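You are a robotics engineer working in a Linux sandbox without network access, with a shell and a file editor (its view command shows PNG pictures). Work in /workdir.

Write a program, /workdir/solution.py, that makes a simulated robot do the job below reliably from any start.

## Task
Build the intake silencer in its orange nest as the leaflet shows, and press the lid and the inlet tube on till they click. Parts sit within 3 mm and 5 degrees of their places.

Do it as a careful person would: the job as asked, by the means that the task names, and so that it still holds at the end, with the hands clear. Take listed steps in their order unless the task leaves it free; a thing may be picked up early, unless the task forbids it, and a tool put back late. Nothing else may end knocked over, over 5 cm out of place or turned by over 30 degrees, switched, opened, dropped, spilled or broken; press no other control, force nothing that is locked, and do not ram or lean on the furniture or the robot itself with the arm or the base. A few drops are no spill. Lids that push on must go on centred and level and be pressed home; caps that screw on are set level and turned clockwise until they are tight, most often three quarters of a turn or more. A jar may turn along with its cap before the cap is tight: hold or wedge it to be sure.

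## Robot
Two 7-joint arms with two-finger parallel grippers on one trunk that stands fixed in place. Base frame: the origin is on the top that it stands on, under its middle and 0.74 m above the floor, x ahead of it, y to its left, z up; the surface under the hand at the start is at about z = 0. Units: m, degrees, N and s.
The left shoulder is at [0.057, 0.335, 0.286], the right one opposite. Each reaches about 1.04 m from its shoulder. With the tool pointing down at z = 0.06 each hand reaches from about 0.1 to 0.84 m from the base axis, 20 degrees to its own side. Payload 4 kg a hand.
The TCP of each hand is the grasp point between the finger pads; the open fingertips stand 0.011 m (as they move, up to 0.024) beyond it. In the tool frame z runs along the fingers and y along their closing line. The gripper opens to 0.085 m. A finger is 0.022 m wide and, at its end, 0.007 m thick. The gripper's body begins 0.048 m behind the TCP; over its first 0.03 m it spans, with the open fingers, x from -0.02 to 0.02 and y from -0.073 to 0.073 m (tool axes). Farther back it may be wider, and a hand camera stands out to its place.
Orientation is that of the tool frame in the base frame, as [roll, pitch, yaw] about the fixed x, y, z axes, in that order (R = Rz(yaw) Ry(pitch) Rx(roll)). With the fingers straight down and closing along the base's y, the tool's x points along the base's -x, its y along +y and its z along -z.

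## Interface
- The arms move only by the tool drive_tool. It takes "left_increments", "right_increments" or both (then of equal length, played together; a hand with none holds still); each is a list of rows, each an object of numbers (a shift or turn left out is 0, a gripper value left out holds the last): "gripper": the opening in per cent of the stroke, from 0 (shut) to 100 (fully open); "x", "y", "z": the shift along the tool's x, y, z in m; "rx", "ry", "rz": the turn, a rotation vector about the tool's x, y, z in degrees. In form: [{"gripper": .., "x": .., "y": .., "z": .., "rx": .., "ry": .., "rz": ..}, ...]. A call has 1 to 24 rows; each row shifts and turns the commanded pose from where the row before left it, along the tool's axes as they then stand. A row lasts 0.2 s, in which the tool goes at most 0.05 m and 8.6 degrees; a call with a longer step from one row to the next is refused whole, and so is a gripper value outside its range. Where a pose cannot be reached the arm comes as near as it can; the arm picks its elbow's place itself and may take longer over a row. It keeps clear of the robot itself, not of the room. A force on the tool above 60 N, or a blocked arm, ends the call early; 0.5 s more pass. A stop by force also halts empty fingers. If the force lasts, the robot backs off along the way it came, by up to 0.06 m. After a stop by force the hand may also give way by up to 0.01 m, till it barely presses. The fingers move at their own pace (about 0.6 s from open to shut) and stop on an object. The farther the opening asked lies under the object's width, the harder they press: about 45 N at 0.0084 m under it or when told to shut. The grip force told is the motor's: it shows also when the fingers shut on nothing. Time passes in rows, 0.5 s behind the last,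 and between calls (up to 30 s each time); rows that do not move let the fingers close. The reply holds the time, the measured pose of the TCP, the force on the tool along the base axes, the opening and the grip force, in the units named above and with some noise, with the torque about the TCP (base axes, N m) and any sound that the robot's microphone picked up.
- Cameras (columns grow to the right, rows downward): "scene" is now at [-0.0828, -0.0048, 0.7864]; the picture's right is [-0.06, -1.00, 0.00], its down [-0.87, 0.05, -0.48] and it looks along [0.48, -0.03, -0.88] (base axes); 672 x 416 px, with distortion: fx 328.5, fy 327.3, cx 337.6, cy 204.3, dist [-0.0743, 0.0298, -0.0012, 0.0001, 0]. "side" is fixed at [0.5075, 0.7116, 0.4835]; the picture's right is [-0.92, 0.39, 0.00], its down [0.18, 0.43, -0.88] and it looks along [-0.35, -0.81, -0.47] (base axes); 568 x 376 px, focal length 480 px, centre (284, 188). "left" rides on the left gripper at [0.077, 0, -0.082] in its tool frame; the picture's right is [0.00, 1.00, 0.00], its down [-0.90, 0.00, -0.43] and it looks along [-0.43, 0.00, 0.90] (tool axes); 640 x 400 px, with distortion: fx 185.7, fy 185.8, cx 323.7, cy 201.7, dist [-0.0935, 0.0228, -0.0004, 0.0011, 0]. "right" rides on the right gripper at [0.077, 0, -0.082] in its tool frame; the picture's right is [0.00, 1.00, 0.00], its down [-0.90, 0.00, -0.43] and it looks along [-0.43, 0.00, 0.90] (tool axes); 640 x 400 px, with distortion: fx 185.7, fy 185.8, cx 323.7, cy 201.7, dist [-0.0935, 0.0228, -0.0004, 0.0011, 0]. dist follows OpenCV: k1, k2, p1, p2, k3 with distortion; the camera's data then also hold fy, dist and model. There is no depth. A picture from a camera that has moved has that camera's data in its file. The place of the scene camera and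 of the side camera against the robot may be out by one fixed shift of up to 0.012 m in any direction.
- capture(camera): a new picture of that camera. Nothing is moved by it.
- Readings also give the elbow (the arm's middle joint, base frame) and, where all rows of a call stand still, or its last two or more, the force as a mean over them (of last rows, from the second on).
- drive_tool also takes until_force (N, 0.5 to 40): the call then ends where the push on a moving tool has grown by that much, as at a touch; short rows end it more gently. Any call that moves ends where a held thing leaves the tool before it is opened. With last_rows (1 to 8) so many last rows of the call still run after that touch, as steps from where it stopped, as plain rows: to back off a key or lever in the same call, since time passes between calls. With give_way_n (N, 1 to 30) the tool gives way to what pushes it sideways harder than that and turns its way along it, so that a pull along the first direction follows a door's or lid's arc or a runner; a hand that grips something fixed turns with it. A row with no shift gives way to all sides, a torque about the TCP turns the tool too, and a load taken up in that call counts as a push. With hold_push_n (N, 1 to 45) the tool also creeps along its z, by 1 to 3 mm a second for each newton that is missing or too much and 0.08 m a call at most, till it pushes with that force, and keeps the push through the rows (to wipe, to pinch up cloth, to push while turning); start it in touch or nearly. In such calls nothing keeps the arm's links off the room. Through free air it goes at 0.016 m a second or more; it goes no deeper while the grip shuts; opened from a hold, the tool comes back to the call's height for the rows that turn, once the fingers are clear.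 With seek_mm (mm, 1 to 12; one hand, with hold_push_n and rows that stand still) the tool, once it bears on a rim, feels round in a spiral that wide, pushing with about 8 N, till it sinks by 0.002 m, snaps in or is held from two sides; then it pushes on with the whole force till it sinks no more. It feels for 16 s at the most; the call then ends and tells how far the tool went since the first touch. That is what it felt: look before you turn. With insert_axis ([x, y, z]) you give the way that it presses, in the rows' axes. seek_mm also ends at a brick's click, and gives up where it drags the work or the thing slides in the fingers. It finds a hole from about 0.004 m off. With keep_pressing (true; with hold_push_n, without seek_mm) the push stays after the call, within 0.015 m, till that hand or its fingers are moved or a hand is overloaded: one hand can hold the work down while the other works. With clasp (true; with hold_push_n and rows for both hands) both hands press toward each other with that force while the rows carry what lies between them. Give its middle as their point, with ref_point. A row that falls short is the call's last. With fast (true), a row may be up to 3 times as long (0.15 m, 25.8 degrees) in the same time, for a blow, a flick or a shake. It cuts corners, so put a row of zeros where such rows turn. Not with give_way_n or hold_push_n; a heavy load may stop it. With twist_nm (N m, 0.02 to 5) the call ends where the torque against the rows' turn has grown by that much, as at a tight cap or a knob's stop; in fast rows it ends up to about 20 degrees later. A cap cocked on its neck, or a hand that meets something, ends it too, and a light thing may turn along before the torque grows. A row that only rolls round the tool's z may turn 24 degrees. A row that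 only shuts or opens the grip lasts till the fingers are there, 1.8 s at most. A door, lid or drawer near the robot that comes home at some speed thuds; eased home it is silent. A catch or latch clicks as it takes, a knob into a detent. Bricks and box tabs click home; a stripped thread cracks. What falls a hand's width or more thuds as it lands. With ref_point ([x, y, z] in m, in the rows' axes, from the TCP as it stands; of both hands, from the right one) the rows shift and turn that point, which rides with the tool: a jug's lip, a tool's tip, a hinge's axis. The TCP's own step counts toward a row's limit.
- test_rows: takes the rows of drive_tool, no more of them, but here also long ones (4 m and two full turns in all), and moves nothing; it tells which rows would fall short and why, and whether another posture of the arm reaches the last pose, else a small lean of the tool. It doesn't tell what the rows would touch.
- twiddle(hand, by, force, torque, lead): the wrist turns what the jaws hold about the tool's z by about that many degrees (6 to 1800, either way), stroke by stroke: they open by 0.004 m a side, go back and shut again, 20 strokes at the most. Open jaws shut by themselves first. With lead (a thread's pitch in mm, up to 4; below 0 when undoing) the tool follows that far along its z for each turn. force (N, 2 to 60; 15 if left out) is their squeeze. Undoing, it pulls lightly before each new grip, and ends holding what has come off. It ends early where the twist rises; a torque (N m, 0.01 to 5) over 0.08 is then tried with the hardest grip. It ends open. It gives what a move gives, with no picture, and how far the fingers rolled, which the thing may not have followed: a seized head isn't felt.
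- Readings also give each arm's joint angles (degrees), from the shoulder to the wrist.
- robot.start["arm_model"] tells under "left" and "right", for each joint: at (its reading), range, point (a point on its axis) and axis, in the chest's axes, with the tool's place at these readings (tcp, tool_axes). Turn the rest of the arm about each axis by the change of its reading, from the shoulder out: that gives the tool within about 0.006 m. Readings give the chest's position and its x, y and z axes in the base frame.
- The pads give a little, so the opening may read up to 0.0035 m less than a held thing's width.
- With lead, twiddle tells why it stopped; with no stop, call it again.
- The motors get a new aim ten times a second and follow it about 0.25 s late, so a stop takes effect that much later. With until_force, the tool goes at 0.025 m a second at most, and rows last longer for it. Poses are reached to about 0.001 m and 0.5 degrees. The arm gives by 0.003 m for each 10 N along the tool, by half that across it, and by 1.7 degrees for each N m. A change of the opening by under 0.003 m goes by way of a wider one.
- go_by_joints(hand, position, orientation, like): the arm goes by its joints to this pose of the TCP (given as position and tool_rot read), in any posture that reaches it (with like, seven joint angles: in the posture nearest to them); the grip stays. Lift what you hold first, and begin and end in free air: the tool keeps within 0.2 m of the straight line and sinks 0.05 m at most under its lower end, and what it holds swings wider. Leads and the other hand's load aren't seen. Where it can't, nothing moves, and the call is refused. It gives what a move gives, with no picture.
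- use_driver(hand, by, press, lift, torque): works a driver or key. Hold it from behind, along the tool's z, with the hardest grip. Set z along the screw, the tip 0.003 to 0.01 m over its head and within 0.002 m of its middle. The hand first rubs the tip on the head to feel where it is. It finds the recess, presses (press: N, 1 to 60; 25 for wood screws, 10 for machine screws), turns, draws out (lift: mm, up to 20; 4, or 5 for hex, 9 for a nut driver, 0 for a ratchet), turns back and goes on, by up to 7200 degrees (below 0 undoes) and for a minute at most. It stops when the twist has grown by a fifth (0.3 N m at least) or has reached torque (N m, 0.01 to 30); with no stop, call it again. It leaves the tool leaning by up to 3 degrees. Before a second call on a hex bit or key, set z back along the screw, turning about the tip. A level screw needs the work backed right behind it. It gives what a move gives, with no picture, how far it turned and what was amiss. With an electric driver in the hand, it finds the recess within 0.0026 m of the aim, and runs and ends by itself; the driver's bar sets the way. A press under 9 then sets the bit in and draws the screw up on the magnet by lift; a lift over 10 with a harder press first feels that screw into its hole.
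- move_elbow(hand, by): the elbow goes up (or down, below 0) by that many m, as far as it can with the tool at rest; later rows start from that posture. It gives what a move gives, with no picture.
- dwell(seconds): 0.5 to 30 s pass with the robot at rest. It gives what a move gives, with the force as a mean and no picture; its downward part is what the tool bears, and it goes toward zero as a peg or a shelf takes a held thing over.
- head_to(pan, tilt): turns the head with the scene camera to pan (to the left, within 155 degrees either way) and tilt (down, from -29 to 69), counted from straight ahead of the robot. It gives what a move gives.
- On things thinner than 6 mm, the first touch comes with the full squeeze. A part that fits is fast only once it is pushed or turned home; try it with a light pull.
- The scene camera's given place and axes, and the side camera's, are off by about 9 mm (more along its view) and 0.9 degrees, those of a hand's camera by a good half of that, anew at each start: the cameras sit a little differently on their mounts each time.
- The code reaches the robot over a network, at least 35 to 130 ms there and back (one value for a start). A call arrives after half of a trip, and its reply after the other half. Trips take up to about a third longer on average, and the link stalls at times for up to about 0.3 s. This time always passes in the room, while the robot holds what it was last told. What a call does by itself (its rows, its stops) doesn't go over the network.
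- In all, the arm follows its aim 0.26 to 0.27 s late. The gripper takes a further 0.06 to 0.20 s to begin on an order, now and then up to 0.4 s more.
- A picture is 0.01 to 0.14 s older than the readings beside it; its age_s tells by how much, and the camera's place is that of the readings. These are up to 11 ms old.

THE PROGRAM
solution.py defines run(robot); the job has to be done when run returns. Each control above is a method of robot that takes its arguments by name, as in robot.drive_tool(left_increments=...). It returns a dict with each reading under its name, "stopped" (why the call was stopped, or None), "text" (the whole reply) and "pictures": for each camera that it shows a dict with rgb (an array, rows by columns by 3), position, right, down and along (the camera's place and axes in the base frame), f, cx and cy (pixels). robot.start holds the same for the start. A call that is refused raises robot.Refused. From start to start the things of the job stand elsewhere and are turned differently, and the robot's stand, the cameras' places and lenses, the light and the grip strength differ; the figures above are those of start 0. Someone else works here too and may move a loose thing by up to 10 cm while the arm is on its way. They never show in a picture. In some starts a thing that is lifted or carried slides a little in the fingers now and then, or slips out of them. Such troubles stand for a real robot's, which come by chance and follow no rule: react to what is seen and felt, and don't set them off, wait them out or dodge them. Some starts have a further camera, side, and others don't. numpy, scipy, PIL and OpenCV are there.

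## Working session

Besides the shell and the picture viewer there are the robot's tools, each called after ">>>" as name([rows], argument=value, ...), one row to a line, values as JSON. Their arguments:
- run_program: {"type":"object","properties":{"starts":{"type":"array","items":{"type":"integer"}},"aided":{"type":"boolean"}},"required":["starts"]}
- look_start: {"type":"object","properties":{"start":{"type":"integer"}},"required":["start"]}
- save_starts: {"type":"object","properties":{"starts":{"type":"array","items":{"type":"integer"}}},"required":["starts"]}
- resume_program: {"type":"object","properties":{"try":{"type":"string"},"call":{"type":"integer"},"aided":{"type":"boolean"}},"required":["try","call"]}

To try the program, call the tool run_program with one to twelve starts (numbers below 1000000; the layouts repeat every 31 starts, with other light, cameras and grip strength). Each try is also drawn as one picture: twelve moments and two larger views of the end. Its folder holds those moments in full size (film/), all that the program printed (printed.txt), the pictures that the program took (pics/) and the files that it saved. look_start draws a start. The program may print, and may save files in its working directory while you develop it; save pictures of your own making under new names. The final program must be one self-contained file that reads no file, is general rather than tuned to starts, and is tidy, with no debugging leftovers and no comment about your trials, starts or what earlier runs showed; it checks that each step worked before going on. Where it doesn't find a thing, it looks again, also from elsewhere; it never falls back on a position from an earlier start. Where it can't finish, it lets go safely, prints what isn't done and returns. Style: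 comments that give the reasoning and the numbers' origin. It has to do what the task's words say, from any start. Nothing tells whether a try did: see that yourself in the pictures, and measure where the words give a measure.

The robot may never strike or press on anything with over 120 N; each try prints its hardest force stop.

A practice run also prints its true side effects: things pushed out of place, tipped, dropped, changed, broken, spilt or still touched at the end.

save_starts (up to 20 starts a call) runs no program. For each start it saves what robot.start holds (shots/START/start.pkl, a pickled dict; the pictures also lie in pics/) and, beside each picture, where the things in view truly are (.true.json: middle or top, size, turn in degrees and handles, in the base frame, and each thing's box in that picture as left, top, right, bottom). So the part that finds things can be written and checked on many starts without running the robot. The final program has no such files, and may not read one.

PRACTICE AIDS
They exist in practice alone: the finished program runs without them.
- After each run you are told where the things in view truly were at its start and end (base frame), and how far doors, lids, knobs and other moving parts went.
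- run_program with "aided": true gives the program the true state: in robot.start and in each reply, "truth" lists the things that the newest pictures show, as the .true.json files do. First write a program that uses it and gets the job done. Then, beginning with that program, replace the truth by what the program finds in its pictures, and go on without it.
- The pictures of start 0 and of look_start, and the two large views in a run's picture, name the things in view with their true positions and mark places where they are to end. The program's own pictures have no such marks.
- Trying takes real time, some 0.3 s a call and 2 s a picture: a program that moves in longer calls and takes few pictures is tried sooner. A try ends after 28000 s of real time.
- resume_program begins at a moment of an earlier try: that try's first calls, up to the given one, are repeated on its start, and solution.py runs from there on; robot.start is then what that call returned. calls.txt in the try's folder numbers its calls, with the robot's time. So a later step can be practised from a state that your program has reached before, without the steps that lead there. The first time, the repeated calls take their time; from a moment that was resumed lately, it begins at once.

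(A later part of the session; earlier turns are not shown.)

```bash
cd /workdir; cat src/a_geometry.py src/b_view.py; cat dev/hooks.py
```

```text
"""Builds the intake silencer in its nest: bowl, core, element, lid, inlet tube.

The head camera finds the nest, the leaflet and the wall. Each hand camera is calibrated on the
nest and then measures the parts, which are all bodies of revolution. Every move is first played
through on a model of the arm and the bench. Each part goes round one loop (look, grip, carry,
feel into place, look) until a picture shows it seated, so a part that was moved, slid or fell is
simply found again.

Lengths are in metres and angles in radians. Sizes of things are measured from pictures of them;
figures of the robot are from its data sheet. Scores run from 0 to 1, and a look-alike seldom gets
over a half. Costs only rank choices: one unit is about as bad as leaning the hand by 20 degrees.
"""
import copy
import functools
import itertools
from collections import namedtuple

import cv2
import numpy as np
from scipy.optimize import least_squares
from scipy.spatial.transform import Rotation

MM = 1e-3
DEG = np.pi / 180
UP = np.array([0.0, 0.0, 1.0])
HANDS = ('left', 'right')


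class Stuck(Exception):
    """The job cannot go on."""


class Upset(Exception):
    """A step went wrong in a way that a fresh look and another attempt may mend."""


# ------------------------------------------------------------------------------------ geometry

def norm(v):
    return np.linalg.norm(v, axis=-1)


def unit(v):
    return v / np.maximum(norm(v), 1e-12)[..., None]


def heading(angle):
    return np.stack([np.cos(angle), np.sin(angle), np.zeros_like(angle)], -1)


def spin(angle):
    """Matrix of a turn about the vertical."""
    return Rotation.from_rotvec(UP * angle).as_matrix()


def wrap(angle):
    return (angle + np.pi) % (2 * np.pi) - np.pi


def angle_between(a, b):
    return np.arccos(np.clip((unit(a) * unit(b)).sum(-1), -1, 1))


def ramp(value, low, high):
    return np.clip((value - low) / (high - low), 0, 1)


def grid(*axes):
    """Every combination of the given values, one to a row."""
    return np.stack(np.meshgrid(*axes, indexing='ij'), -1).reshape(-1, len(axes)).astype(float)


def joined(pieces):
    """Tuples of arrays, strung together into one tuple of arrays."""
    return tuple(np.concatenate(arrays) for arrays in zip(*pieces))


def axes_along(axis):
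    """Some right-handed axes whose third is the given one."""
    side = unit(np.cross(axis, UP if abs(axis[2]) < 0.7 else [1, 0, 0]))
    return np.c_[side, np.cross(axis, side), axis]


def tool_axes(pose):
    """Tool axes (as columns) of poses [x, y, z, yaw, lean].

    The fingers always close along a level line, so five numbers are enough. At yaw 0 the camera
    is on the robot's side of the hand; a positive lean tips the hand so that the camera is on top.
    """
    out, lean = heading(pose[..., 3]), pose[..., 4, None]
    x = -out * np.cos(lean) + UP * np.sin(lean)
    z = -out * np.sin(lean) - UP * np.cos(lean)
    return np.stack([x, np.cross(z, x), z], -1)


class Block:
    """A convex solid, given by outward normals and a point on each face."""

    def __init__(self, normals, points, margin=0.0):
        self.normals = np.float32(normals)
        self.offsets = np.float32((self.normals * points).sum(1) + margin)[:, None]

    def distance(self, columns):
        return (self.normals @ columns - self.offsets).max(0)


def box(origin, yaw, low, high, margin=0.0):
    axes = spin(yaw).T
    corners = origin + np.array([low] * 3 + [high] * 3) @ axes
    return Block(np.r_[-axes, axes], corners, margin)


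class Cylinder:
    """A rod from foot to top, or a sleeve if it has a bore."""

    def __init__(self, foot, top, radius, bore=-1.0, margin=0.0):
        along = np.subtract(top, foot)
        self.foot, self.axes = np.float32(foot)[:, None], np.float32(axes_along(unit(along)).T)
        self.length, self.radius, self.bore, self.margin = map(float, (norm(along), radius, bore, margin))

    def distance(self, columns):
        x, y, along = self.axes @ (columns - self.foot)
        across = np.sqrt(x * x + y * y)
        side, end = np.maximum(across - self.radius, self.bore - across), np.maximum(-along, along - self.length)
        return np.where((side > 0) & (end > 0), np.sqrt(side * side + end * end), np.maximum(side, end)) - self.margin


def clearance(solids, points):
    """Distance from each point to the nearest of the solids; negative inside one."""
    columns = np.ascontiguousarray(points.reshape(-1, 3).T, np.float32)
    return functools.reduce(np.minimum, (solid.distance(columns) for solid in solids)).reshape(points.shape[:-1])


# ------------------------------------------------------------------------------------ pictures

GREEN, ORANGE, AMBER, WARM, BLUE, WHITE, GREY, GLOSSY, DARK, BLACK, SLOTTED = range(11)
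MAT_COLOUR = np.float32([0.71, 1.0, 0.85])  # red, green and blue of the mat against white paper
PEDESTAL = 20  # added to pixel values, it makes that ratio the same at any exposure


class View:
    """One picture with its camera, its colours sorted into the materials of the job."""

    def __init__(self, data):
        self.focal = np.array([data['f'], data.get('fy', data['f'])])
        self.centre = np.array([data['cx'], data['cy']])
        self.lens = np.array(data.get('dist', np.zeros(5)), float)
        self.position = np.array(data['position'], float)
        self.axes = Rotation.from_matrix(np.c_[data['right'], data['down'], data['along']]).as_matrix()
        self.usable = np.ones(data['rgb'].shape[:2], np.float32)

        # The mat fills much of any picture, so it is the reference for exposure and colour cast.
        rgb = cv2.GaussianBlur(data['rgb'].astype(np.float32), (0, 0), 0.5)
        mat = (rgb[..., 1] > 1.2 * rgb[..., 0]) & (rgb[..., 1] > 1.05 * rgb[..., 2])
        reference = np.median(rgb[mat] if mat.mean() > 0.02 else rgb.reshape(-1, 3), axis=0)
        level = reference[1] + 1
        balance = (level + PEDESTAL) * MAT_COLOUR / (reference + PEDESTAL)
        rgb = np.maximum((rgb + PEDESTAL) * balance - PEDESTAL, 0) / level
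        self.tone = np.sqrt(rgb + 0.05)  # the root evens out the grain between light and dark

        # In these units the mat has a light of 0.85 and a red of -0.3; each ramp spans the gap between two materials.
        light = rgb.mean(-1)
        red = (rgb[..., 0] - rgb[..., 1]) / (light + 0.15)
        blue = (rgb[..., 2] - rgb[..., 1]) / (light + 0.15)
        grey = ramp(red, -0.2, -0.1) * ramp(red, 0.3, 0.15) * ramp(blue, 0.4, 0.2) * ramp(blue, -0.4, -0.25)
        orange = ramp(red, 0.15, 0.35) * ramp(blue + red, -0.1, 0.1) * ramp(light, 0.3, 0.5)
        amber = ramp(red, -0.05, 0.1) * ramp(blue + red, 0.1, -0.1) * ramp(blue, -0.15, -0.3)
        patch = np.ones((5, 5))  # wider than a slot of the core, and as wide as the rib between two
        self.materials = np.stack([
            ramp(red, -0.08, -0.18) * ramp(blue, 0.05, -0.03) * ramp(light, 0.25, 0.4),
            orange,
            amber,
            ramp(red - blue, 0.1, 0.35),  # brass and filter paper take on the colour of what is round them
            ramp(blue, 0.15, 0.4) * ramp(red, -0.1, -0.25),
            grey * ramp(light, 0.8, 1.15),
            grey * ramp(light, 0.12, 0.22),
            np.maximum(grey, ramp(light, 0.7, 0.55)) * ramp(light, 0.12, 0.22),  # grey, or mirroring the mat
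            np.maximum(grey * ramp(light, 1.15, 0.8), ramp(rgb.max(-1), 0.5, 0.3)),
            ramp(light, 0.3, 0.15),
            cv2.dilate(ramp(1 - light / (cv2.morphologyEx(light, cv2.MORPH_CLOSE, patch) + 1e-6), 0.05, 0.2), patch),
        ]).astype(np.float32)

        # The direction of the edge at each pixel, as cosine and sine of twice its normal's angle. Slopes
        # under 0.02 a pixel fade out: those are grain and soft shadows.
        dx, dy = (cv2.Sobel(self.tone, -1, *order, scale=1 / 8) for order in ((1, 0), (0, 1)))
        xx, yy, xy = (cv2.GaussianBlur((a * b).sum(-1), (0, 0), 0.6) for a, b in ((dx, dx), (dy, dy), (dx, dy)))
        self.edges = np.stack([xx - yy, 2 * xy], -1) / (xx + yy + 0.02 ** 2)[..., None]

    def remounted(self, mount):
        """The same picture with the camera shifted and turned by mount, in its own axes."""
        view = copy.copy(self)
        view.position = self.position + self.axes @ mount[:3]
        view.axes = self.axes @ Rotation.from_rotvec(mount[3:]).as_matrix()
        return view

    def project(self, points):
        local = (points - self.position) @ self.axes
        depth = np.maximum(local[..., 2], 1e-3)
        x, y = local[..., 0] / depth, local[..., 1] / depth
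        k1, k2, p1, p2, k3 = self.lens
        r2 = np.minimum(x * x + y * y, 6.0)  # beyond the picture's corners the lens model folds back
        radial = 1 + r2 * (k1 + r2 * (k2 + r2 * k3))
        bent = np.stack([x * (radial + 2 * p1 * y + 2 * p2 * x) + p2 * r2,
                         y * (radial + 2 * p1 * y + 2 * p2 * x) + p1 * r2], -1)
        return np.clip(bent * self.focal + self.centre, -2000, 2000)

    def project_lines(self, points, tangents):
        """Pixels of points on some lines, and the lines' normals in the picture."""
        pixels = self.project(points)
        return pixels, unit(self.project(points + 0.1 * MM * tangents) - pixels)[:, ::-1] * [1, -1]

    def edge_along(self, pixels, normals):
        """1 where a clear edge has this normal, -1 where one runs across, about 0 elsewhere."""
        x, y = normals.T
        return (sample(self.edges, pixels) * np.c_[x * x - y * y, 2 * x * y]).sum(-1)

    def plan_view(self, image, corner, size, step):
        """An image of this view laid on the level plane through corner; rows run along x."""
        cells = grid(np.arange(size), np.arange(size), [0]).reshape(size, size, 3)
        return sample(image, self.project(corner + step * cells))


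def sample(image, pixels, method=cv2.INTER_LINEAR):
    """Interpolated values of an image at pixels of any array shape; zero outside the picture."""
    flat = pixels.reshape(-1, 2).astype(np.float32)
    padded = np.pad(flat, ((0, 256 - len(flat) % 256), (0, 0))).reshape(-1, 256, 2)
    values = cv2.remap(image, padded, None, method).reshape(-1, *image.shape[2:])
    return values[:len(flat)].reshape(pixels.shape[:-1] + image.shape[2:])


def find_edges(view, points, tangents, reach):
    """The colour edge nearest to each model point: its pixel, its normal and whether it was found."""
    pixels, normals = view.project_lines(points, tangents)
    along = normals[:, ::-1] * [-1, 1]
    steps = np.arange(-reach - 0.75, reach + 0.8, 0.25)
    line = pixels[:, None] + steps[:, None] * normals[:, None]
    tones = np.mean([sample(view.tone, line + side * along[:, None], cv2.INTER_CUBIC) for side in (-0.7, 0, 0.7)], 0)
    strength, steps = norm(tones[:, 4:] - tones[:, :-4]), steps[2:-2]
    before, here, after = strength[:, :-2], strength[:, 1:-1], strength[:, 2:]
    peaks = here * (here >= before) * (here > after) * np.exp(-0.5 * (steps[1:-1] / reach) ** 2)
    best = np.arange(len(points)), peaks.argmax(1)
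    vertex = 0.5 * (after - before)[best] / np.maximum((2 * here - before - after)[best], 1e-6)
    shift = steps[1:-1][best[1]] + 0.25 * np.clip(vertex, -0.5, 0.5)
    edges = pixels + shift[:, None] * normals
    clear = (peaks[best] > 0.035) & (view.edge_along(edges, normals) > 0.2)  # 0.035: about twice the grain
    return edges, normals, clear & (sample(view.usable, pixels) > 0.99)


def fit_edges(guess, spread, place, outline, reaches):
    """Adjusts some numbers until a model's edges lie on the edges in the pictures.

    place(x) gives the views and the model's origin and axes; outline(view, origin, axes) gives the
    points and tangents, in the model's axes, that a view should show. spread is how far each number
    may be off. Returns the numbers and the share of the outline that has an edge within 0.7 pixel.
    """
    x = np.array(guess, float)
    for reach in reaches:
        views, origin, axes = place(x)
        marks, total = [], 0
        for view in views:
            points, tangents = outline(view, origin, axes)
            world = origin + points @ axes.T
            pixels, normals, found = find_edges(view, world, tangents @ axes.T, reach)
            marks.append((points[found], pixels[found], normals[found]))
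            total += (sample(view.usable, view.project(world)) > 0.99).sum()

        def misses(trial):
            views, origin, axes = place(trial)
            return np.concatenate([((view.project(origin + points @ axes.T) - pixels) * normals).sum(1)
                                   for view, (points, pixels, normals) in zip(views, marks)])

        miss = misses(x)
        slopes = np.stack([(misses(x + 1e-3 * step) - miss) / 1e-3 for step in np.diag(spread)], 1)
        for _ in range(4):
            weighted = slopes.T / (1 + (4 * miss / reach) ** 2)  # Cauchy weights drop foreign edges
            x = x - spread * np.linalg.solve(weighted @ slopes + np.eye(len(x)), weighted @ miss + (x - guess) / spread)
            miss = misses(x)
    return x, (np.abs(miss) < 0.7).sum() / max(total, 20)




# ================================================================== development hooks (not in the final file)
import pickle as _pickle, time as _time, traceback as _traceback, sys as _sys
_SHORT = {'silencer bowl': 'bowl', 'slotted core': 'core', 'pleated element': 'element', 'silencer lid': 'lid', 'inlet tube': 'tube', 'leaflet': 'leaflet', 'white peg board': 'peg', 'blue elements bin': 'bin'}
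_truth, _log, _cases, _pics, _J = {}, [], [], {}, [None]
def _r(v, k=1e3, n=1): return np.round(np.asarray(v, float) * k, n).tolist()
class _Rec:
    def __init__(s, robot):
        s._robot = robot; s.start = robot.start; s.Refused = robot.Refused; s.n = 0; s._keep('start', {}, robot.start)
    def _keep(s, name, args, r):
        for k, p in (r.get('pictures') or {}).items():
            if name == 'capture' or k == 'scene': _pics[len(_log)] = p
        _log.append((name, args, {k: v for k, v in r.items() if k != 'pictures'}))
        for t in r.get('truth') or []: _truth[_SHORT.get(t['name'], t['name'])] = t
    def __getattr__(s, name):
        def f(**k):
            r = getattr(s._robot, name)(**k); s.n += 1; s._keep(name, k, r)
            extra = [l for l in r['text'].split('\n') if l.startswith('heard')]
            if name == 'drive_tool':
                h = 'left' if 'left_increments' in k else 'right'; opt = {a: b for a, b in k.items() if not a.endswith(('increments', 'axis'))}
                if extra or r['stopped'] or 'hold_push_n' in opt or norm(np.array(r[h + '_force'])) > 4:
                    j = _J[0]; x = ''
                    if j.load:
                        old = j.reading; j.reading = r; x = f'excess {j.excess() / MM:.1f}'; j.reading = old
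                    why = (r['stopped'] or ''); why = 'touch' if 'as much as was asked' in why else why.split(':', 1)[-1].split(';')[0][:90]
                    print(f'   #{s.n} t{r["time"]}', *opt.items(), _r(r[h + '_position']), x, 'F', r[h + '_force'], 'gap', _r(r[h + '_finger_gap']), why, *extra)
            if name == 'test_rows' and 'fall short' in r['text']: print(f'   #{s.n} test:', r['text'][:100].replace('\n', ' '))
            return r
        return f
def _err(part, st):
    t = _truth.get(part.name)
    tilt = angle_between(st.axis, UP) / DEG
    return f"{part.name} at {_r(part.middle(st), n=0)} tilt {tilt:.0f}" + (f" err {_r(part.middle(st) - t['centre'])} t{t['tilt']}" if t else '')
def _wrap(cls, name, after=None, before=None):
    old = getattr(cls, name)
    @functools.wraps(old)
    def f(s, *a, **k):
        if before: before(s, *a, **k)
        r = old(s, *a, **k)
        if after: after(s, r, *a, **k)
        return r
    setattr(cls, name, f)
def _n(): return f'#{len(_log) - 1}'
_wrap(Job, '__init__', lambda s, r, *a: _J.__setitem__(0, s))
_wrap(View, '__init__', lambda s, r, d: setattr(s, 'index', next(i for i, p in _pics.items() if p is d)))
def _snap(kind, views, **k):
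    b = _J[0].bench
    _cases.append(dict(kind=kind, n=len(_log) - 1, views=[dict(index=v.index, position=v.position, axes=v.axes, usable=np.packbits(v.usable > 0.5)) for v in views],
        nest=tuple(b.nest), leaflet=tuple(b.leaflet), mat=b.mat, board=b.board and tuple(b.board), seated=[p.name for p in b.seated],
        states={p.name: tuple(s) for p, s in b.states.items()}, truth=dict(_truth), **k))
def _finds(s, r, views, centre, reach, wanted=None):
    print(_n(), 'identify', wanted and wanted.name, _r(centre, n=0), '|', '; '.join(f'{_err(p, f.state)} s{f.score:.2f}' for p, f in r.items() if f.score > 0.4 or p is wanted))
_wrap(Bench, 'identify', _finds, lambda s, views, centre, reach, wanted=None: _snap('close', views, centre=centre, reach=reach, wanted=wanted and wanted.name))
_wrap(Bench, 'glimpse', lambda s, r, v, w: print(_n(), 'head', '; '.join(f'{_err(p, f.state)} s{f.score:.2f}' for p, f in apart(r).items())), lambda s, v, w: _snap('head', [v], wanted=w and w.name))
_wrap(Job, 'calibrate', lambda s, r, a: print(_n(), 'calibrated', s.arm.name, _r(s.arm.mount[:3]), _r(s.arm.mount[3:], 1 / DEG, 2), 'nest', _r(s.arm.nest.origin[:2], n=2), _r(s.arm.nest.yaw, 1 / DEG), 'board', s.bench.board and _r(s.bench.board.origin[:2])))
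_wrap(Job, 'sort_ends', lambda s, r, st, v: print(_n(), 'ends', 'kept' if r.axis @ st.axis > 0 else 'FLIPPED'))
_plan = Job.plan
def _p(s, arm, part, st, errands):
    plan = _plan(s, arm, part, st, errands)
    if plan and _sys._getframe(1).f_code.co_name == 'pick': print(_n(), 'PICK', s.arm.name, _err(part, st), 'yaw/lean', _r(plan.route.path[-1, 3:], 1 / DEG, 0), ['seat', 'REST', 'POUR'][plan.errand], _r(plan.spare))
    return plan
Job.plan = _p
def _guard(s, *a):
    if _time.process_time() > 900: raise Stuck('CPU GUARD')
_wrap(Job, 'inspect', before=_guard)
_check = Job.check_grip
def _grip(s):
    part, g, w = s.load; h = s.arm; st = s.held_state(); _check(s); t = _truth.get(part.name); v = _lastview[0]
    _snap('grip', [v], part=part.name, state=tuple(st), tcp=h.position, axes_=h.axes, gap=h.gap, where='insert'); _cases[-1]['axes'] = h.axes
    print(_n(), 'grip', part.name, 'gap', _r(h.gap), 'slide', _r((s.load.grip.foot - g.foot) @ g.axis), *(('true', _r(t['centre'] - part.middle(st)), t['tilt']) if t else ()))
Job.check_grip = _grip
_lastview = [None]
_wrap(Arm, 'picture', lambda s, r: _lastview.__setitem__(0, r))
_measure = Bench.measure
def _m(b, part, views, state, free=SLIDING):
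    f = _measure(b, part, views, state, free); who = _sys._getframe(1).f_code.co_name
    if who == 'pick':
        _snap('hover', views, part=part.name, state=tuple(state)); print(_n(), 'hover', f's{f.score:.2f}', _r(part.middle(f.state) - part.middle(state)))
    if who == 'confirm':
        if free is FREE: _snap('confirm', views, part=part.name, state=tuple(state))
        print(_n(), 'confirm', 'free' if free is FREE else 'flat', _err(part, f.state), 'off home', _r(part.middle(f.state) - part.middle(b.home(part))), f's{f.score:.2f}')
    return f
Bench.measure = _m
_build = Job.build
def _b(s):
    try: _build(s)
    except (Stuck, Upset): raise
    except Exception: print('CRASH', _traceback.format_exc()); raise
Job.build = _b
_run = run
def run(robot):
    t = _time.process_time(); rec = _Rec(robot)
    try: _run(rec)
    except Exception: print(_traceback.format_exc())
    print('END calls', rec.n, 'pictures', sum(l[0] == 'capture' for l in _log), 'cpu', round(_time.process_time() - t), 'sim', [l[2].get('time') for l in _log if l[2].get('time')][-1:])
    with open('log.pkl', 'wb') as f: _pickle.dump(_log, f)
    with open('cases.pkl', 'wb') as f: _pickle.dump((_cases, _pics), f)
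    print(' ' * 2100 + '.')
```

```bash
cd /workdir; cat src/d_parts.py; cat dev/lib.py
```

```text
# ----------------------------------------------------------------------------------- the parts

State = namedtuple('State', 'foot axis')  # middle of a part's underside, and the way to its top


class Part:
    """A body of revolution; all sizes are given in mm.

    colour: the material that it is first spotted by.
    profile: its section, from the foot round the outside to the top, as radius, height and the
        material of the face that begins there.
    rings: circles inside the silhouette that show well, as radius and height.
    seat: height of its foot when it is home.
    catch: how far above that it may stop and yet be in, which is less than it would stand on a rim.
    width, grips, over: the diameter to grip, the heights for that (the best first), and how far the
        fingertips reach past that height.
    snaps: whether it has to be pressed past a catch.
    """

    def __init__(self, name, colour, profile, rings, bore, seat, catch, width, grips, over, snaps=False):
        self.name, self.colour, self.snaps = name, colour, snaps
        self.bore, self.seat, self.catch, self.width, self.over = np.multiply([bore, seat, catch, width, over], MM)
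        self.grips = np.multiply(grips, MM)
        corners = np.array([corner[:2] for corner in profile]) * MM
        self.radius, self.height = corners.max(0)
        self.faces = list(zip(corners, np.roll(corners, -1, 0)))
        self.colours = sorted({corner[2] for corner in profile})

        # The section on a 0.1 mm raster, shrunk by 0.3 mm so that grazing rays do not count as hidden.
        self.filled = np.zeros((500, 300), np.uint8)
        cv2.fillPoly(self.filled, [np.round(corners / MM * 10 + [0, 10]).astype(np.int32)], 1)
        self.filled = cv2.erode(self.filled, np.ones((7, 7)))

        def circle(radius, height, spacing):
            out = heading(np.linspace(0, 2 * np.pi, int(8 + 2 * np.pi * radius / spacing), endpoint=False))
            return radius * out + height * UP, out

        spacing = (self.radius + self.height) / 30
        self.rims = joined(circle(radius, height, spacing) for radius, height in corners if radius > 0)
        self.rings = joined(circle(radius * MM, height * MM, spacing) for radius, height in rings)
        skin = []
        for (start, end), corner in zip(self.faces, profile):
            if start[0] or end[0]:
                count, (dr, dz) = int(np.ceil(norm(end - start) / (2.5 * spacing))), end - start
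                for radius, height in start + (end - start) * ((np.arange(count) + 0.5) / count)[:, None]:
                    points, out = circle(radius, height, 2.5 * spacing)
                    areas = (dz * out - dr * UP) * radius / (count * len(out))
                    skin.append((points, areas, np.full(len(out), corner[2])))
        self.skin, self.areas, self.skin_colours = joined(skin)

    def middle(self, state):
        return state.foot + state.axis * self.height / 2

    def flipped(self, state):
        return State(state.foot + state.axis * self.height, -state.axis)

    def corners(self, state):
        return state.foot + self.rims[0] @ axes_along(state.axis).T

    def solid(self, state, margin=0.0):
        return Cylinder(state.foot, state.foot + state.axis * self.height, self.radius, self.bore or -1.0, margin)

    def crosses(self, points, directions):
        """Whether rays from points on the surface pass through the part."""
        steps = np.arange(0.4 * MM, 2 * self.radius + self.height, 1.2 * MM)  # finer than the thinnest wall
        along = points[:, None] + steps[:, None] * directions[:, None]
        rows = np.clip(along[..., 2] * 1e4 + 10.5, 0, 499).astype(int)
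        columns = np.minimum(np.hypot(along[..., 0], along[..., 1]) * 1e4 + 0.5, 299).astype(int)
        return self.filled[rows, columns].any(1)

    def silhouette(self, camera):
        """Points and tangents of the outline that a camera sees, all in the part's own axes."""
        points, tangents = [self.rims[0]], [np.cross(UP, self.rims[1])]
        for start, end in self.faces:
            dr, dz = end - start
            if dz > 2 * MM:
                radius, height = np.linspace(start, end, int(dz / (1.5 * MM)) + 2)[1:-1].T
                cosine = (start[0] + dr / dz * (camera[2] - start[1])) / max(np.hypot(*camera[:2]), 1e-9)
                for side in (-1, 1) if abs(cosine) < 1 else ():
                    out = heading(np.arctan2(camera[1], camera[0]) + side * np.arccos(cosine))
                    points.append(radius[:, None] * out + height[:, None] * UP)
                    tangents.append(np.tile(unit(dr * out + dz * UP), (len(radius), 1)))
        points, tangents = np.concatenate(points), np.concatenate(tangents)
        sight = unit(camera - points)
        free = ~self.crosses(points, sight) & ~self.crosses(points, -sight)
        return points[free], tangents[free]

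    def outline(self, view, origin, axes, covers):
        camera = (view.position - origin) @ axes
        points, tangents = self.silhouette(camera)
        shown = ~self.crosses(self.rings[0], unit(camera - self.rings[0]))
        points, tangents = np.r_[points, self.rings[0][shown]], np.r_[tangents, np.cross(UP, self.rings[1][shown])]
        shown = in_sight(view.position, origin + points @ axes.T, covers)
        return points[shown], tangents[shown]

    def rate(self, views, state, shifts, covers):
        """How well colours and edges bear out this state, shifted by each of the shifts: 0 to 1.

        Each material counts the same, however small its faces: the brass ring tells the bowl from the lid.
        """
        axes, middle = axes_along(state.axis), self.middle(state)
        sums = np.zeros((3, 1 + len(self.colours), len(shifts)))  # what fits, what shows, what might show
        for view in views:
            slide = (view.project(middle + shifts) - view.project(middle))[:, None]
            points, tangents = self.outline(view, state.foot, axes, covers)
            pixels, normals = view.project_lines(state.foot + points @ axes.T, tangents @ axes.T)
            samples = [(view.edge_along(pixels + slide, normals), pixels, np.ones(len(pixels)))]

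            sight = unit((view.position - state.foot) @ axes - self.skin)
            weights = (self.areas * sight).sum(1)
            shown = weights > 0
            shown[shown] = ~self.crosses(self.skin[shown], sight[shown])
            shown[shown] = in_sight(view.position, state.foot + self.skin[shown] @ axes.T, covers)
            for colour in self.colours:
                group = shown & (self.skin_colours == colour)
                pixels = view.project(state.foot + self.skin[group] @ axes.T)
                samples.append((sample(view.materials[colour], pixels + slide), pixels, weights[group] / MM ** 2))
            for i, (values, pixels, weights) in enumerate(samples):
                usable = sample(view.usable, pixels + slide) * weights
                sums[:, i] += (values * usable).sum(1), usable.sum(1), np.full(len(shifts), weights.sum())
        fits, shows, might = sums
        shares = np.clip((fits + 0.5) / (np.maximum(shows, 0.35 * might) + 1), 0.02, 1)  # what is hidden counts a half
        return np.sqrt(shares[0] * np.exp(np.log(shares[1:]).mean(0)))

    def refine(self, views, state, covers, free, reaches=(3, 2, 1.5, 1.5)):
        """Fits the part's edges. free holds rows of a shift and a tipping of the axis that it may make."""
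        middle, axes = self.middle(state), axes_along(state.axis)

        def place(x):
            change = x @ free
            turned = Rotation.from_rotvec(change[3:]).as_matrix() @ axes
            return views, middle + change[:3] - turned[:, 2] * self.height / 2, turned

        x, fit = fit_edges(np.zeros(len(free)), np.ones(len(free)), place,
                           lambda view, origin, turned: self.outline(view, origin, turned, covers), reaches)
        _, foot, turned = place(x)
        return State(foot, turned[:, 2]), fit


def in_sight(camera, points, covers):
    """Whether none of the solids near these points hides them."""
    if not covers:
        return np.ones(len(points), bool)
    along = points[:, None] + np.arange(1, 70, 2.5)[:, None] * MM * unit(camera - points)[:, None]
    return clearance(covers, along).min(1) > -0.3 * MM


# In the leaflet's order. The sizes are read off the parts; the seats follow from the stack: the bowl
# on the plate, core and element on its 4 mm floor, the lid on its shoulder, the tube on the collar.
# The fingertips have to end above the nest's ring (bowl) or the bowl's rim (core and element).
BOWL = Part('bowl', BLACK,
            [(4.8, 0, WARM), (6.5, 0, DARK), (28, 0, DARK), (28, 18, DARK), (25, 18, DARK), (25, 24.5, DARK),
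             (22.4, 24.5, BLACK), (22.4, 4, DARK), (10.3, 4, DARK), (10.3, 8, DARK), (8.7, 8, DARK), (8.7, 4, DARK),
             (6.5, 4, WARM), (4.8, 4, DARK)],
            rings=[(6.5, 4), (4.8, 4), (22.4, 24.5), (6.5, 0)],
            bore=22.4, seat=10, catch=2.5, width=56, grips=(15, 18, 10), over=5)
CORE = Part('core', WHITE,
            [(0, 0, WHITE), (7, 0, GREY), (8, 1, GREY), (8, 8, SLOTTED), (8, 28, GREY), (8, 33, WHITE),
             (5, 36, WHITE), (0, 36, WHITE)],
            rings=[(8, 33)],
            bore=0, seat=14, catch=2.5, width=16, grips=(26, 29, 18), over=6)
ELEMENT = Part('element', AMBER,
               [(11.3, 0, GREY), (21, 0, GREY), (21, 2, WARM), (21, 29, GREY), (21, 30.5, GREY), (11.3, 30.5, GREY),
                (11.3, 29, WARM), (11.3, 2, GREY)],
               rings=[(21, 29), (21, 0), (11.3, 30.5), (11.3, 2)],
               bore=11.3, seat=14, catch=2.5, width=42, grips=(26.5, 30, 16), over=4.5)
LID = Part('lid', DARK,
           [(26, 0, DARK), (28, 0, DARK), (28, 27.2, GLOSSY), (26.5, 29.2, GLOSSY), (8.5, 29.2, BLACK),
            (8.5, 36.5, GLOSSY), (5.4, 36.5, BLACK), (5.4, 27, DARK), (26, 27, DARK)],
           rings=[(17, 29.2), (21, 29.2), (5.4, 36.5), (26, 0), (5.4, 27)],
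           bore=0, seat=28, catch=4, width=56, grips=(17, 20), over=7, snaps=True)
TUBE = Part('tube', BLUE,
            [(0, 0, BLUE), (4.5, 0, BLUE), (4.5, 10, BLUE), (8, 10, BLUE), (8, 12, BLUE), (6.7, 12, BLUE),
             (6.7, 46, BLUE), (0, 46, BLUE)],
            rings=[(6.5, 46)],
            bore=0, seat=55, catch=6, width=13, grips=(28, 32), over=10, snaps=True)
PARTS = (BOWL, CORE, ELEMENT, LID, TUBE)


def chamfer_vote(view, state):
    """About 0.5 if a view square to the core shows its 3 mm chamfer at the top, and -0.5 if at the foot.

    Each of the four corners is searched for a slanting edge 4 mm long, so a small error of place does no harm.
    """
    across, vote = unit(np.cross(state.axis, view.position - CORE.middle(state))), 0.0
    shifts = grid(*[np.arange(-2.5, 2.6, 0.5)] * 2)[:, None]
    for end, side in itertools.product((1, -1), repeat=2):
        slant = unit(end * state.axis - side * across)
        corner = CORE.middle(state) + (16.5 * end * state.axis + 6.5 * side * across) * MM
        pixels, normals = view.project_lines(corner + np.linspace(-2.2, 2.2, 7)[:, None] * MM * slant, slant)
        vote += end * view.edge_along(pixels + shifts, normals).mean(1).max()
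    return vote


import sys,time,glob,pickle,os; sys.path.insert(0,'/workdir/dev')
from data import *
for _f in sorted(glob.glob('/workdir/src/[a-y]_*.py')): exec(compile(open(_f).read(),_f,'exec'))
def getpic(f): return list(pickle.load(open(f,'rb'))['pictures'].values())[0]
def mk(f,mount=None,rows=240):
    p=getpic(f); v=View(p); v.rgb=p['rgb']; v.usable[rows:]=0
    return v if mount is None else v.remounted(mount)
def tile(v,centre,pts=(),half=0.05,size=300,gamma=0.6,text=''):
    c=v.project(centre); h=max(8,v.focal[0]*half/max((centre-v.position)@v.axes[:,2],.02)); k=size/(2*h)
    M=np.array([[k,0,size/2-k*c[0]],[0,k,size/2-k*c[1]]])
    rgb=v.rgb/max(np.percentile(v.rgb,99),1); rgb=(255*np.clip(rgb,0,1)**gamma).astype(np.uint8)
    im=cv2.warpAffine(rgb,M,(size,size),flags=cv2.INTER_CUBIC)
    for P,col in pts:
        for u in v.project(P)@M[:,:2].T+M[:,2]:
            if abs(u).max()<2000: cv2.circle(im,(int(u[0]*16),int(u[1]*16)),12,col,-1,cv2.LINE_AA,4)
    cv2.putText(im,text,(3,14),0,.45,(255,255,0),1,cv2.LINE_AA)
    return im
def outl(part,v,st,covers=()):
    A=axes_along(st.axis); return st.foot+part.outline(v,st.foot,A,list(covers))[0]@A.T
def save(ims,cols=6,out='/tmp/a.png'):
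    ims=list(ims); cols=min(cols,len(ims)); ims+= [np.zeros_like(ims[0])]*(-len(ims)%cols)
    cv2.imwrite(out,np.vstack([np.hstack(ims[i:i+cols]) for i in range(0,len(ims),cols)])[...,::-1])
BYNAME={p.name:p for p in PARTS}
_vc={}
def cases(kind,runs='*'):
    for f in sorted(glob.glob(f'/workdir/dev/cases/{runs}.pkl')+glob.glob(f'/workdir/runs/{runs}/cases.pkl')):
        cs,pics=pickle.load(open(f,'rb'))
        for c in cs:
            c.setdefault('run',f.split('/')[-2])
            if c['kind']!=kind: continue
            vs=[]
            for d in c['views']:
                p=pics[d['index']]; v=View(p); v.rgb=p['rgb']; v.position=d['position']; v.axes=d['axes']
                v.usable=np.unpackbits(d['usable']).reshape(v.usable.shape).astype(np.float32); vs.append(v)
            b=Bench(Spot(*c['nest']),Spot(*c['leaflet']),c['mat']); b.board=c['board'] and Spot(*c['board'])
            b.seated=[BYNAME[n] for n in c['seated']]; b.states={BYNAME[n]:State(*s) for n,s in c['states'].items()}
            c['tag']=f"{c['run'].replace('_start',':')}#{c['n']}"
            yield c,b,vs
def matimg(v):
    pal=np.array([[0,110,0],[255,120,0],[255,230,0],[0,80,255],[255,255,255],[150,0,150]],np.float32)
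    w=copy.copy(v); w.rgb=np.clip(np.tensordot(v.materials,pal,(0,0)),0,255)*(0.3+0.7*v.usable[...,None]); return w
def seen(v,p,m=15):
    u=v.project(np.array(p)); return sample(cv2.erode(v.usable,np.ones((m,m)),borderValue=0),u[None])[0]>.99
```

```bash
cd /workdir; cat src/e_world.py; sed -n 178,330p src/g_job.py
```

```text
# --------------------------------------------------------------------------- what stands where

# The robot's own mast: its foot, the plate on top of that, and the pole that leans back to the head.
MAST = [Cylinder([0, 0, 0], [0, 0, 0.095], 0.05, margin=5 * MM),
        box(np.zeros(3), 0.0, [-0.11, -0.025, 0.09], [0.087, 0.025, 0.118], margin=5 * MM),
        Cylinder([0, 0, 0.11], [-0.13, 0, 0.8], 0.02, margin=10 * MM)]
TABLE = Block([UP], [np.zeros(3)])
BACK = -0.03  # the hands stay ahead of the line of the arms' columns, round which they would wind themselves

# Freedoms of a fit: each row is a shift and a turn, as large as the error to be expected.
SLIDING = np.diag([3 * MM, 3 * MM, 0, 0, 0, 5 * DEG])[[0, 1, 5]]
FREE = np.diag([5 * MM] * 3 + [10 * DEG] * 3)
FALLEN = heading(DEG * np.arange(0, 360, 15))  # axes of a part on its side
TILTED = [UP] + [heading(course) * np.sin(tilt * DEG) + UP * np.cos(tilt * DEG)  # about 18 degrees apart
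                 for tilt, count in ((18, 8), (36, 12), (54, 16), (72, 18), (90, 20))
                 for course in np.arange(count) * 2 * np.pi / count]

Find = namedtuple('Find', 'score part state')


class Bench:
    """The latest knowledge of the nest, the parts and whatever is in the way."""

    def __init__(self, nest, leaflet, mat):
        self.nest, self.leaflet, self.mat = nest, leaflet, mat
        self.board = None
        self.states = {}
        self.seated = []

    def move(self, offset):
        """Shifts everything but the nest."""
        self.leaflet, self.mat = self.leaflet._replace(origin=self.leaflet.origin + offset), self.mat + offset
        self.board = self.board and self.board._replace(origin=self.board.origin + offset)
        self.states = {part: state._replace(foot=state.foot + offset) for part, state in self.states.items()}

    def home(self, part):
        return State(self.nest.origin + part.seat * UP, UP)

    def furniture(self):
        """Leaflet, wall and mast. The margins cover the head camera's error of a centimetre or two."""
        back, side = heading(self.leaflet.yaw), heading(self.leaflet.yaw + np.pi / 2)
        sheet = -back * np.sin(LEAFLET_SLOPE) + UP * np.cos(LEAFLET_SLOPE)
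        faces = [0 * back, side * LEAFLET_WIDTH / 2, -side * LEAFLET_WIDTH / 2, back * LEAFLET_DEPTH, UP * LEAFLET_TOP]
        toward = heading(self.nest.yaw)
        return MAST + [Block([sheet, side, -side, back, UP], self.leaflet.origin + faces, margin=15 * MM),
                       Block([-toward], [toward * (self.mat @ toward).max()])]

    def ring(self):
        return Cylinder(self.nest.origin, self.nest.origin + RING_TOP * UP, RING_RADIUS, RING_BORE)

    def things(self, skip=None):
        """The nest, the peg board with its boss, and the parts."""
        solids = [box(*self.nest, PLATE_LOW, PLATE_HIGH), self.ring()]
        for screw in self.nest.origin + SCREWS @ spin(self.nest.yaw).T:
            solids.append(Cylinder(screw, screw + SCREW_TOP * UP, SCREW_RADIUS))
        if self.board:
            solids += [box(*self.board, BOARD_LOW, BOARD_HIGH, margin=0.5 * MM), box(*self.board, BOSS_LOW, BOSS_HIGH)]
        return solids + [part.solid(state) for part, state in self.states.items() if part is not skip]

    def covers(self, part, near):
        """Whatever may hide some of a part that is at this point."""
        return [self.ring()] * int(norm(near - self.nest.origin) < 0.09) + [
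            other.solid(state) for other, state in self.states.items()
            if other is not part and norm(other.middle(state) - near) < 0.09
            and (other in self.seated or norm((other.middle(state) - near)[:2]) > 0.7 * (part.radius + other.radius))]

    def floor(self, point):
        """Height of the surface under a point; in the nest that is the next part's seat."""
        if 0 < len(self.seated) < len(PARTS) and norm((point - self.nest.origin)[:2]) < BOWL.bore:
            return PARTS[len(self.seated)].seat
        for spot, low, high in self.slabs():
            if outside_rectangle(*((point - spot.origin) @ spin(spot.yaw))[:2], low, high) < 0:
                return high[2]
        return 0.0

    def on_mat(self, points):
        """How far inside the mat's edge these points lie."""
        sides = unit(np.roll(self.mat, -1, 0) - self.mat)
        return -clearance([Block(np.cross(sides, UP), self.mat)], points)

    def resting(self, part, point, axis):
        """The state of a part that stands or lies with its middle over a point."""
        height = part.height / 2 if abs(axis[2]) > 0.5 else part.radius
        return State(np.r_[point[:2], self.floor(point) + height] - axis * part.height / 2, axis)

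    def slabs(self):
        """The nest's plate and the peg board, each as its spot and two corners."""
        return [(self.nest, PLATE_LOW, PLATE_HIGH)] + [(self.board, BOARD_LOW, BOARD_HIGH)] * bool(self.board)

    def loose_colour(self, part, view):
        """Where a view shows the part's colour, leaving out the white of the board and of the plate's glare."""
        image = view.materials[part.colour] * view.usable
        for spot, low, high in self.slabs() * (part.colour == WHITE):
            pixels = view.project(spot.origin + grid(*np.linspace(low - 2 * MM, high + MM, 4).T) @ spin(spot.yaw).T)
            cv2.fillConvexPoly(image, cv2.convexHull(pixels.astype(np.int32)), 0)
        return image

    def blobs(self, part, views, centre, reach):
        """Places within reach that have the part's colour and about its size, the clearest first."""
        step = 2 * MM
        size = 2 * int(reach / step) + 61
        corner = np.r_[centre[:2] - step * (size // 2), 0.6 * part.height]
        seen = sum(view.plan_view(view.usable, corner, size, step) for view in views)
        plan = sum(view.plan_view(self.loose_colour(part, view), corner, size, step) for view in views)
        plan /= np.maximum(seen, 1)
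        width = 0.6 * part.radius / step
        response = cv2.GaussianBlur(plan, (0, 0), width) - cv2.GaussianBlur(plan, (0, 0), 2.5 * width)
        peaks = np.argwhere((response > 0.06) & (response == cv2.dilate(response, np.ones((11, 11)))))
        peaks = peaks[np.argsort(-response[tuple(peaks.T)])]
        points = corner + step * np.c_[peaks, np.zeros(len(peaks))]
        points = points[(norm((points - centre)[:, :2]) < reach) & (self.on_mat(points) > 0)]
        return points[np.any([self.open_to(view.position, points) for view in views], 0)]

    def fallen_blobs(self, part, views, centre, reach):
        """The same for a part in any pose. With its black inside turned away, the bowl has the lid's colour."""
        return [*self.blobs(LID if part is BOWL else part, views, centre, reach)[:5]]

    def blind_spots(self, part, centre, reach):
        """Where colour does not give a part away: in the dark ring, or white on the board or the plate."""
        points = [self.nest.origin]
        for spot, low, high in self.slabs() * (part.colour == WHITE):
            across = [np.linspace(a + 0.01, b - 0.01, int((b - a) / 0.022) + 1) for a, b in zip(low[:2], high[:2])]
            points += list(spot.origin + grid(*across, [0]) @ spin(spot.yaw).T)
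        return [point for point in points if norm((point - centre)[:2]) < reach]

    def open_to(self, cameras, points):
        """Whether no furniture stands between camera and point. Only the head's own pole is farther than 0.4 m."""
        reach = np.minimum(0.9 * norm(cameras - points), 0.4)[..., None] * unit(cameras - points)
        return clearance(self.furniture(), points + np.linspace(0, 1, 30)[:, None, None] * reach).min(0) > -8 * MM

    def match(self, part, views, points, axes):
        """Resting poses with one of these axes within 12 mm of one of these points, the best first."""
        shifts, finds = grid(*[np.arange(-12, 12.1, 2) * MM] * 2, [0]), []
        for point, axis in itertools.product(points, axes):
            state = self.resting(part, point, axis)
            scores = part.rate(views, state, shifts, self.covers(part, part.middle(state)))
            middle = part.middle(state) + shifts[scores.argmax()]
            finds.append(Find(scores.max(), part, self.resting(part, middle, axis)))
        best = []
        for find in ranked(finds):
            if all(norm(find.state.foot - other.state.foot) > 4 * MM for other in best):
                best.append(find)
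        return best

    def measure(self, part, views, state, free=SLIDING):
        """Fits a part's edges within some freedoms, and scores the result."""
        covers = self.covers(part, part.middle(state))
        state, fit = part.refine(views, state, covers, free)
        return Find(np.sqrt(fit * part.rate(views, state, np.zeros((1, 3)), covers)[0]), part, state)

    def unbound(self, part, views, states):
        """Measures from each of these states with all freedoms, which always fits a little better."""
        finds = [self.measure(part, views, self.measure(part, views, state, FREE).state, FREE) for state in states]
        solids = [TABLE] + [box(*spot, low, high) for spot, low, high in self.slabs()]
        return [find._replace(score=find.score - 0.06) for find in finds
                if clearance(solids, part.corners(find.state)).min() > -3 * MM]

    def propped(self, part, views, near):
        """The likeliest states at any tilt and height near a point, for a part that has fallen onto something."""
        def best(middle, axis, shifts):
            foot = middle - axis * part.height / 2
            scores = part.rate(views, State(foot, axis), shifts * MM, self.covers(part, middle))
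            return Find(scores.max(), part, State(foot + shifts[scores.argmax()] * MM, axis))

        finds = [best(near, axis, grid(*[np.arange(-12, 13, 3)] * 2, np.arange(-6, 16, 3))) for axis in TILTED]
        for count, step in ((8, 1.0), (4, 0.5)):  # then ever finer round the best few
            tips = [UP, *unit(UP + 9 * DEG * step * heading(DEG * np.arange(0, 360, 60)))]
            finds = [ranked(best(part.middle(state), axes_along(state.axis) @ tip, step * grid(*[range(-3, 4)] * 3))
                            for tip in tips)[0] for _, _, state in ranked(finds)[:count]]
        return [find.state for find in finds]

    def search(self, part, views, centre, reach, any_pose):
        """Measured poses of a part: upright, and until one is convincing, fallen or propped up as well."""
        blobs, blind = [*self.blobs(part, views, centre, reach)[:4]], self.blind_spots(part, centre, reach)
        inverted = [-UP] * (part not in (CORE, ELEMENT))  # from above, either end of these two looks the same
        fallen, finds = self.fallen_blobs(part, views, centre, reach) if any_pose else [], []
        guesses = [(blobs + blind, [UP])] + [(fallen, inverted), (fallen, FALLEN), (blind, FALLEN)] * any_pose
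        for points, axes in guesses:
            rough = self.match(part, views, points, axes)[:5 if axes is FALLEN else 3]
            finds += [self.measure(part, views, find.state) for find in rough if find.score > 0.3]
            if any(find.score > 0.7 for find in finds):
                break
        if any_pose and finds:
            state = ranked(finds)[0].state
            finds += self.unbound(part, views, [state])
            for near in (part.middle(state), part.middle(self.resting(part, self.nest.origin, UP))):
                beside = clearance(self.things(part) + self.furniture(), near) < part.height
                if beside and norm(near - centre) < 0.1 and 0.3 < ranked(finds)[0].score < 0.72:
                    finds += self.unbound(part, views, self.propped(part, views, near))
        return finds

    def identify(self, views, centre, reach, wanted=None):
        """The best account of the loose parts within reach, no two of them in one place."""
        return apart([find for part in PARTS[len(self.seated):]
                      for find in self.search(part, views, centre, reach, part is wanted)])

    def glimpse(self, view, wanted):
        """Rough places of the loose parts in a distant view, the likeliest first; the wanted one may have fallen."""
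        centre, reach, finds = self.nest.origin, 0.55, []
        if wanted:
            finds = self.match(wanted, [view], self.fallen_blobs(wanted, [view], centre, reach), [-UP, *FALLEN[::2]])
        for part in PARTS[len(self.seated):]:
            finds += self.match(part, [view], self.blobs(part, [view], centre, reach)[:8], [UP])
            # From this far a part in a blind spot is a mere guess: the board's boss looks much like the core.
            finds += [find._replace(score=0.6 * find.score)
                      for find in self.match(part, [view], self.blind_spots(part, centre, reach), [UP])]
        return ranked(finds)

    def find_board(self, views, centre, reach):
        """Places the peg board, if the first of these views shows it within reach."""
        spot, score = match_flat(views[0], centre, reach, BOARD_HIGH[2], board_pattern, DEG * np.arange(0, 180, 6))
        glare = norm(spot.origin - self.nest.origin) < PLATE_HIGH[0] + BOARD_HIGH[1]  # the plate can shine as white
        if score > 0.55 and not glare and self.open_to(views[0].position, spot.origin[None] + BOARD_HIGH[2] * UP)[0]:
            x, fit = fit_edges([*spot.origin[:2], spot.yaw], np.array([5 * MM, 5 * MM, 5 * DEG]),
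                               lambda x: (views, np.r_[x[:2], 0], spin(x[2])), board_outline, (3, 2, 1.5))
            if fit > 0.4:
                self.board = Spot(np.r_[x[:2], 0], x[2])

    def blocker(self, part):
        """A later part that stands or lies where this one is to go."""
        for other in PARTS[PARTS.index(part) + 1:]:
            if other in self.states:
                if norm((other.corners(self.states[other]) - self.nest.origin)[:, :2]).min() < RING_BORE + MM:
                    return other
        return None

    def neighbour(self, part, state):
        """The nearest loose part, if it is near enough to be in the way of an open finger."""
        gaps = {other: clearance([other.solid(place)], part.corners(state)).min()
                for other, place in self.states.items() if other is not part and other not in self.seated}
        return min((other for other in gaps if gaps[other] < 0.04), key=gaps.get, default=None)

    def traps(self, part, state):
        """Whether this is the core, fallen over inside the bowl, where the fingers have no room beside it."""
        inside = norm((part.middle(state) - self.nest.origin)[:2]) < BOWL.bore
        return part is CORE and self.seated == [BOWL] and inside and has_fallen(state)

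    def free_spots(self, part, near):
        """Open places on the mat round the nest for setting a part down, the handiest first."""
        ring = grid(np.arange(0.13, 0.26, 0.03), DEG * np.arange(0, 360, 15))
        spots = self.nest.origin + ring[:, :1] * heading(ring[:, 1])
        room = np.minimum(clearance(self.things(part) + self.furniture(), spots + 5 * MM * UP), self.on_mat(spots))
        cost = norm(spots - near) + ring[:, 0] - 6 * np.minimum(room, 0.1)
        return spots[np.argsort(cost)[room[np.argsort(cost)] > part.radius + 0.025]]


def has_fallen(state):
    return abs(state.axis[2]) < np.cos(15 * DEG)


def ranked(finds):
    return sorted(finds, key=lambda find: -find.score)


def apart(finds):
    """The best find of each part, as far as they leave each other room."""
    chosen = {}
    for find in ranked(finds):
        middle, radius = find.part.middle(find.state), find.part.radius
        if find.part not in chosen and all(norm(middle - other.middle(state)) > 0.7 * (radius + other.radius)
                                           for _, other, state in chosen.values()):
            chosen[find.part] = find
    return chosen

            costs += 3 * ~in_sight(cameras, np.tile(point, (len(cameras), 1)), stack)
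        for view in earlier:
            good &= angle_between(cameras - point, view.position - point) > 25 * DEG
        if turned:
            turn = np.min([np.abs(wrap(yaw - np.arctan2(-view.axes[0, 0], view.axes[1, 0]))) for view in earlier], 0)
            costs += 3 * ramp(turn, 80 * DEG, 0)
        self.go(goals[good], costs[good], FULL_GAP)
        return arm.picture()

    def look_twice(self, point, earlier=(), distance=0.15):
        first = self.look(point, earlier, distance)
        return [first, self.look(point, [first], distance)]

    # Finding things.

    def head_views(self):
        """The head's picture as it stands, and then, as long as more are asked for, with the head turned."""
        for pan, tilt in ((None, None), (30, 62), (-30, 62), (0, 45), (0, 60)):
            self.make_way()
            if pan is not None:
                self.call('head_to', pan=pan, tilt=tilt)
            view = View(self.robot.capture(camera='scene')['pictures']['scene'])
            view.position = view.position + self.head_offset
            yield view

    def find_bench(self):
        for view in itertools.chain([View(self.robot.start['pictures']['scene'])], self.head_views()):
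            nest, _ = match_flat(view, (0.42, 0), 0.45, PLATE_TOP, nest_pattern, YAWS)
            yaws = nest.yaw + DEG * np.arange(-12, 13, 3)
            nest, score = match_flat(view, nest.origin, 0.02, PLATE_TOP, nest_pattern, yaws)
            if score > 0.4:
                leaflet, score = find_leaflet(view, nest)
                if score > 0.35:
                    self.bench = Bench(nest, leaflet, find_mat(view, nest))
                    return
        raise Stuck('the nest and the leaflet were not found')

    def survey(self, view, wanted=None):
        """Notes the peg board, and the parts of unknown place that the head shows clearly; gives all its guesses."""
        bench = self.bench
        if not bench.board:
            bench.find_board([view], bench.nest.origin, 0.45)
        guesses = bench.glimpse(view, wanted)
        for part, find in apart(guesses).items():
            if find.score > 0.7 and part not in bench.states and self.may_hold(find.state.foot):
                self.note(part, find.state)
        return guesses

    def note(self, part, state):
        self.bench.states[part], self.last_seen[part] = state, part.middle(state)

    def calibrate(self, arm):
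        """Four or more views of the nest, far and near, with the hand turned a quarter round each time."""
        self.use(arm)
        bench, views = self.bench, []
        for distance in (0.24, 0.15, 0.22, 0.14, 0.2, 0.16):
            views.append(self.look(bench.nest.origin + PLATE_TOP * UP, views[-2:], distance, turned=bool(views)))
            if len(views) >= 4:
                mount, nest, fit = calibrate(views, bench.nest)
                if fit > 0.75:
                    break
        if fit < 0.6:
            raise Upset(f'the {arm.name} camera does not agree with itself about the nest')
        if self.other(arm).mount is None:  # whatever the head saw is off by about as much as the nest was
            self.head_offset = nest.origin - bench.nest.origin
            bench.move(self.head_offset)
            self.last_seen = {part: point + self.head_offset for part, point in self.last_seen.items()}
        arm.mount, arm.nest, bench.nest = mount, nest, nest
        self.study([view.remounted(mount) for view in views[::-1]], nest.origin)

    def study(self, views, point, wanted=None):
        """Measures and notes whatever these views show round a point; gives the best find of the wanted part."""
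        self.bench.find_board(views, point, 0.13)
        finds = self.bench.identify(views, point, 0.13, wanted)
        for score, part, state in finds.values():
            if score > SURE:
                self.note(part, state)
        return finds.get(wanted, Find(0.0, wanted, None))

    def inspect(self, part, point):
        """Looks at a point from two sides; gives the part's state if it is thereabouts."""
        views = self.look_twice(point)
        score, _, state = self.study(views, point, part)
        if score < 0.8 * SURE or not self.may_hold(part.middle(state)):
            return None
        if self.bench.traps(part, state):
            return state
        if score < SURE or norm(part.middle(state) - point) > 0.04:  # doubtful, or too near the picture's edge
            point = part.middle(state)
            views = self.look_twice(point, views[-1:])
            score, _, state = self.study(views, point, part)
        if score > SURE and has_fallen(state):  # only from the side does the outline show which end is which
            views = [self.look(part.middle(state), distance=0.14, square_to=state.axis)] + views
            score, _, state = self.study(views, point, part)
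        if score < SURE or sum(norm(part.middle(state) - pose[:3]) < 0.025 for pose in self.failed_grasps) > 4:
            return None  # what five grasps have missed is something else: the nest's label can look like the core
        if part is CORE and has_fallen(state):
            return self.sort_ends(state, views[:1])
        # A core that may stand on either end is taken for upside down: so it gets laid on its side, where that shows.
        return CORE.flipped(state) if part is CORE and self.poured else state

    def sort_ends(self, state, views):
        """Tells the top of a fallen core from its foot. It would go in either way up, so this must not be guessed."""
        while len(views) < 3 and abs(sum(chamfer_vote(view, state) for view in views)) < 0.5:
            views.append(self.look(CORE.middle(state), views[-1:], 0.14, square_to=state.axis))
        self.note(CORE, CORE.flipped(state) if sum(chamfer_vote(view, state) for view in views) < 0 else state)
        self.poured = False
        return self.bench.states[CORE]

    def leads(self, part):
        """Places to look for a part: where it was, where the head sees its like, and at last all round the nest."""
        bench = self.bench
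        if part in self.last_seen:
            yield self.last_seen[part]
        for view in self.head_views():
            known = [other.middle(state) for other, state in bench.states.items() if other is not part]
            points = []
            for point in (part.middle(find.state) for find in self.survey(view, part) if find.part is part):
                if self.may_hold(point) and all(norm(point - other) > 0.025 for other in known + points):
                    points.append(point)
            yield from points[:3]
        yield from (spot.origin + 0.025 * UP for spot, _, _ in bench.slabs())
        sweep = np.r_[0.16 * heading(YAWS[::4]), 0.32 * heading(YAWS[::2])]
        yield from filter(self.may_hold, bench.nest.origin + sweep + 0.02 * UP)

    def may_hold(self, point):
        """Whether a point is on the open bench. The arms' columns have white and black spots that look like parts."""
        return (self.bench.on_mat(point) > 0 and point[0] > BACK and clearance(self.bench.furniture(), point) > -0.01
                and clearance([arm.column for arm in self.arms], point) > 0.02)

    def locate(self, part):
        """Finds a part and measures it with the camera of the arm that is to take it."""
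        visits = []
        for point in self.leads(part):
            if sum(norm(point - old) < 0.03 for old in visits) > 1:  # a second look may succeed; a third will not
                continue
            visits.append(point)
            guess = self.bench.states.get(part) or self.bench.resting(part, point, UP)
            for arm in self.ranked_arms(part, guess, [SEAT, REST]):
                try:
                    self.use(arm)
                    state = self.inspect(part, point)
                except Upset as upset:
                    self.recover(upset)
                    continue
                if state:
                    return state
                break
            self.bench.states.pop(part, None)
        raise Stuck(f'the {part.name} was not found')

    # Planning.
```

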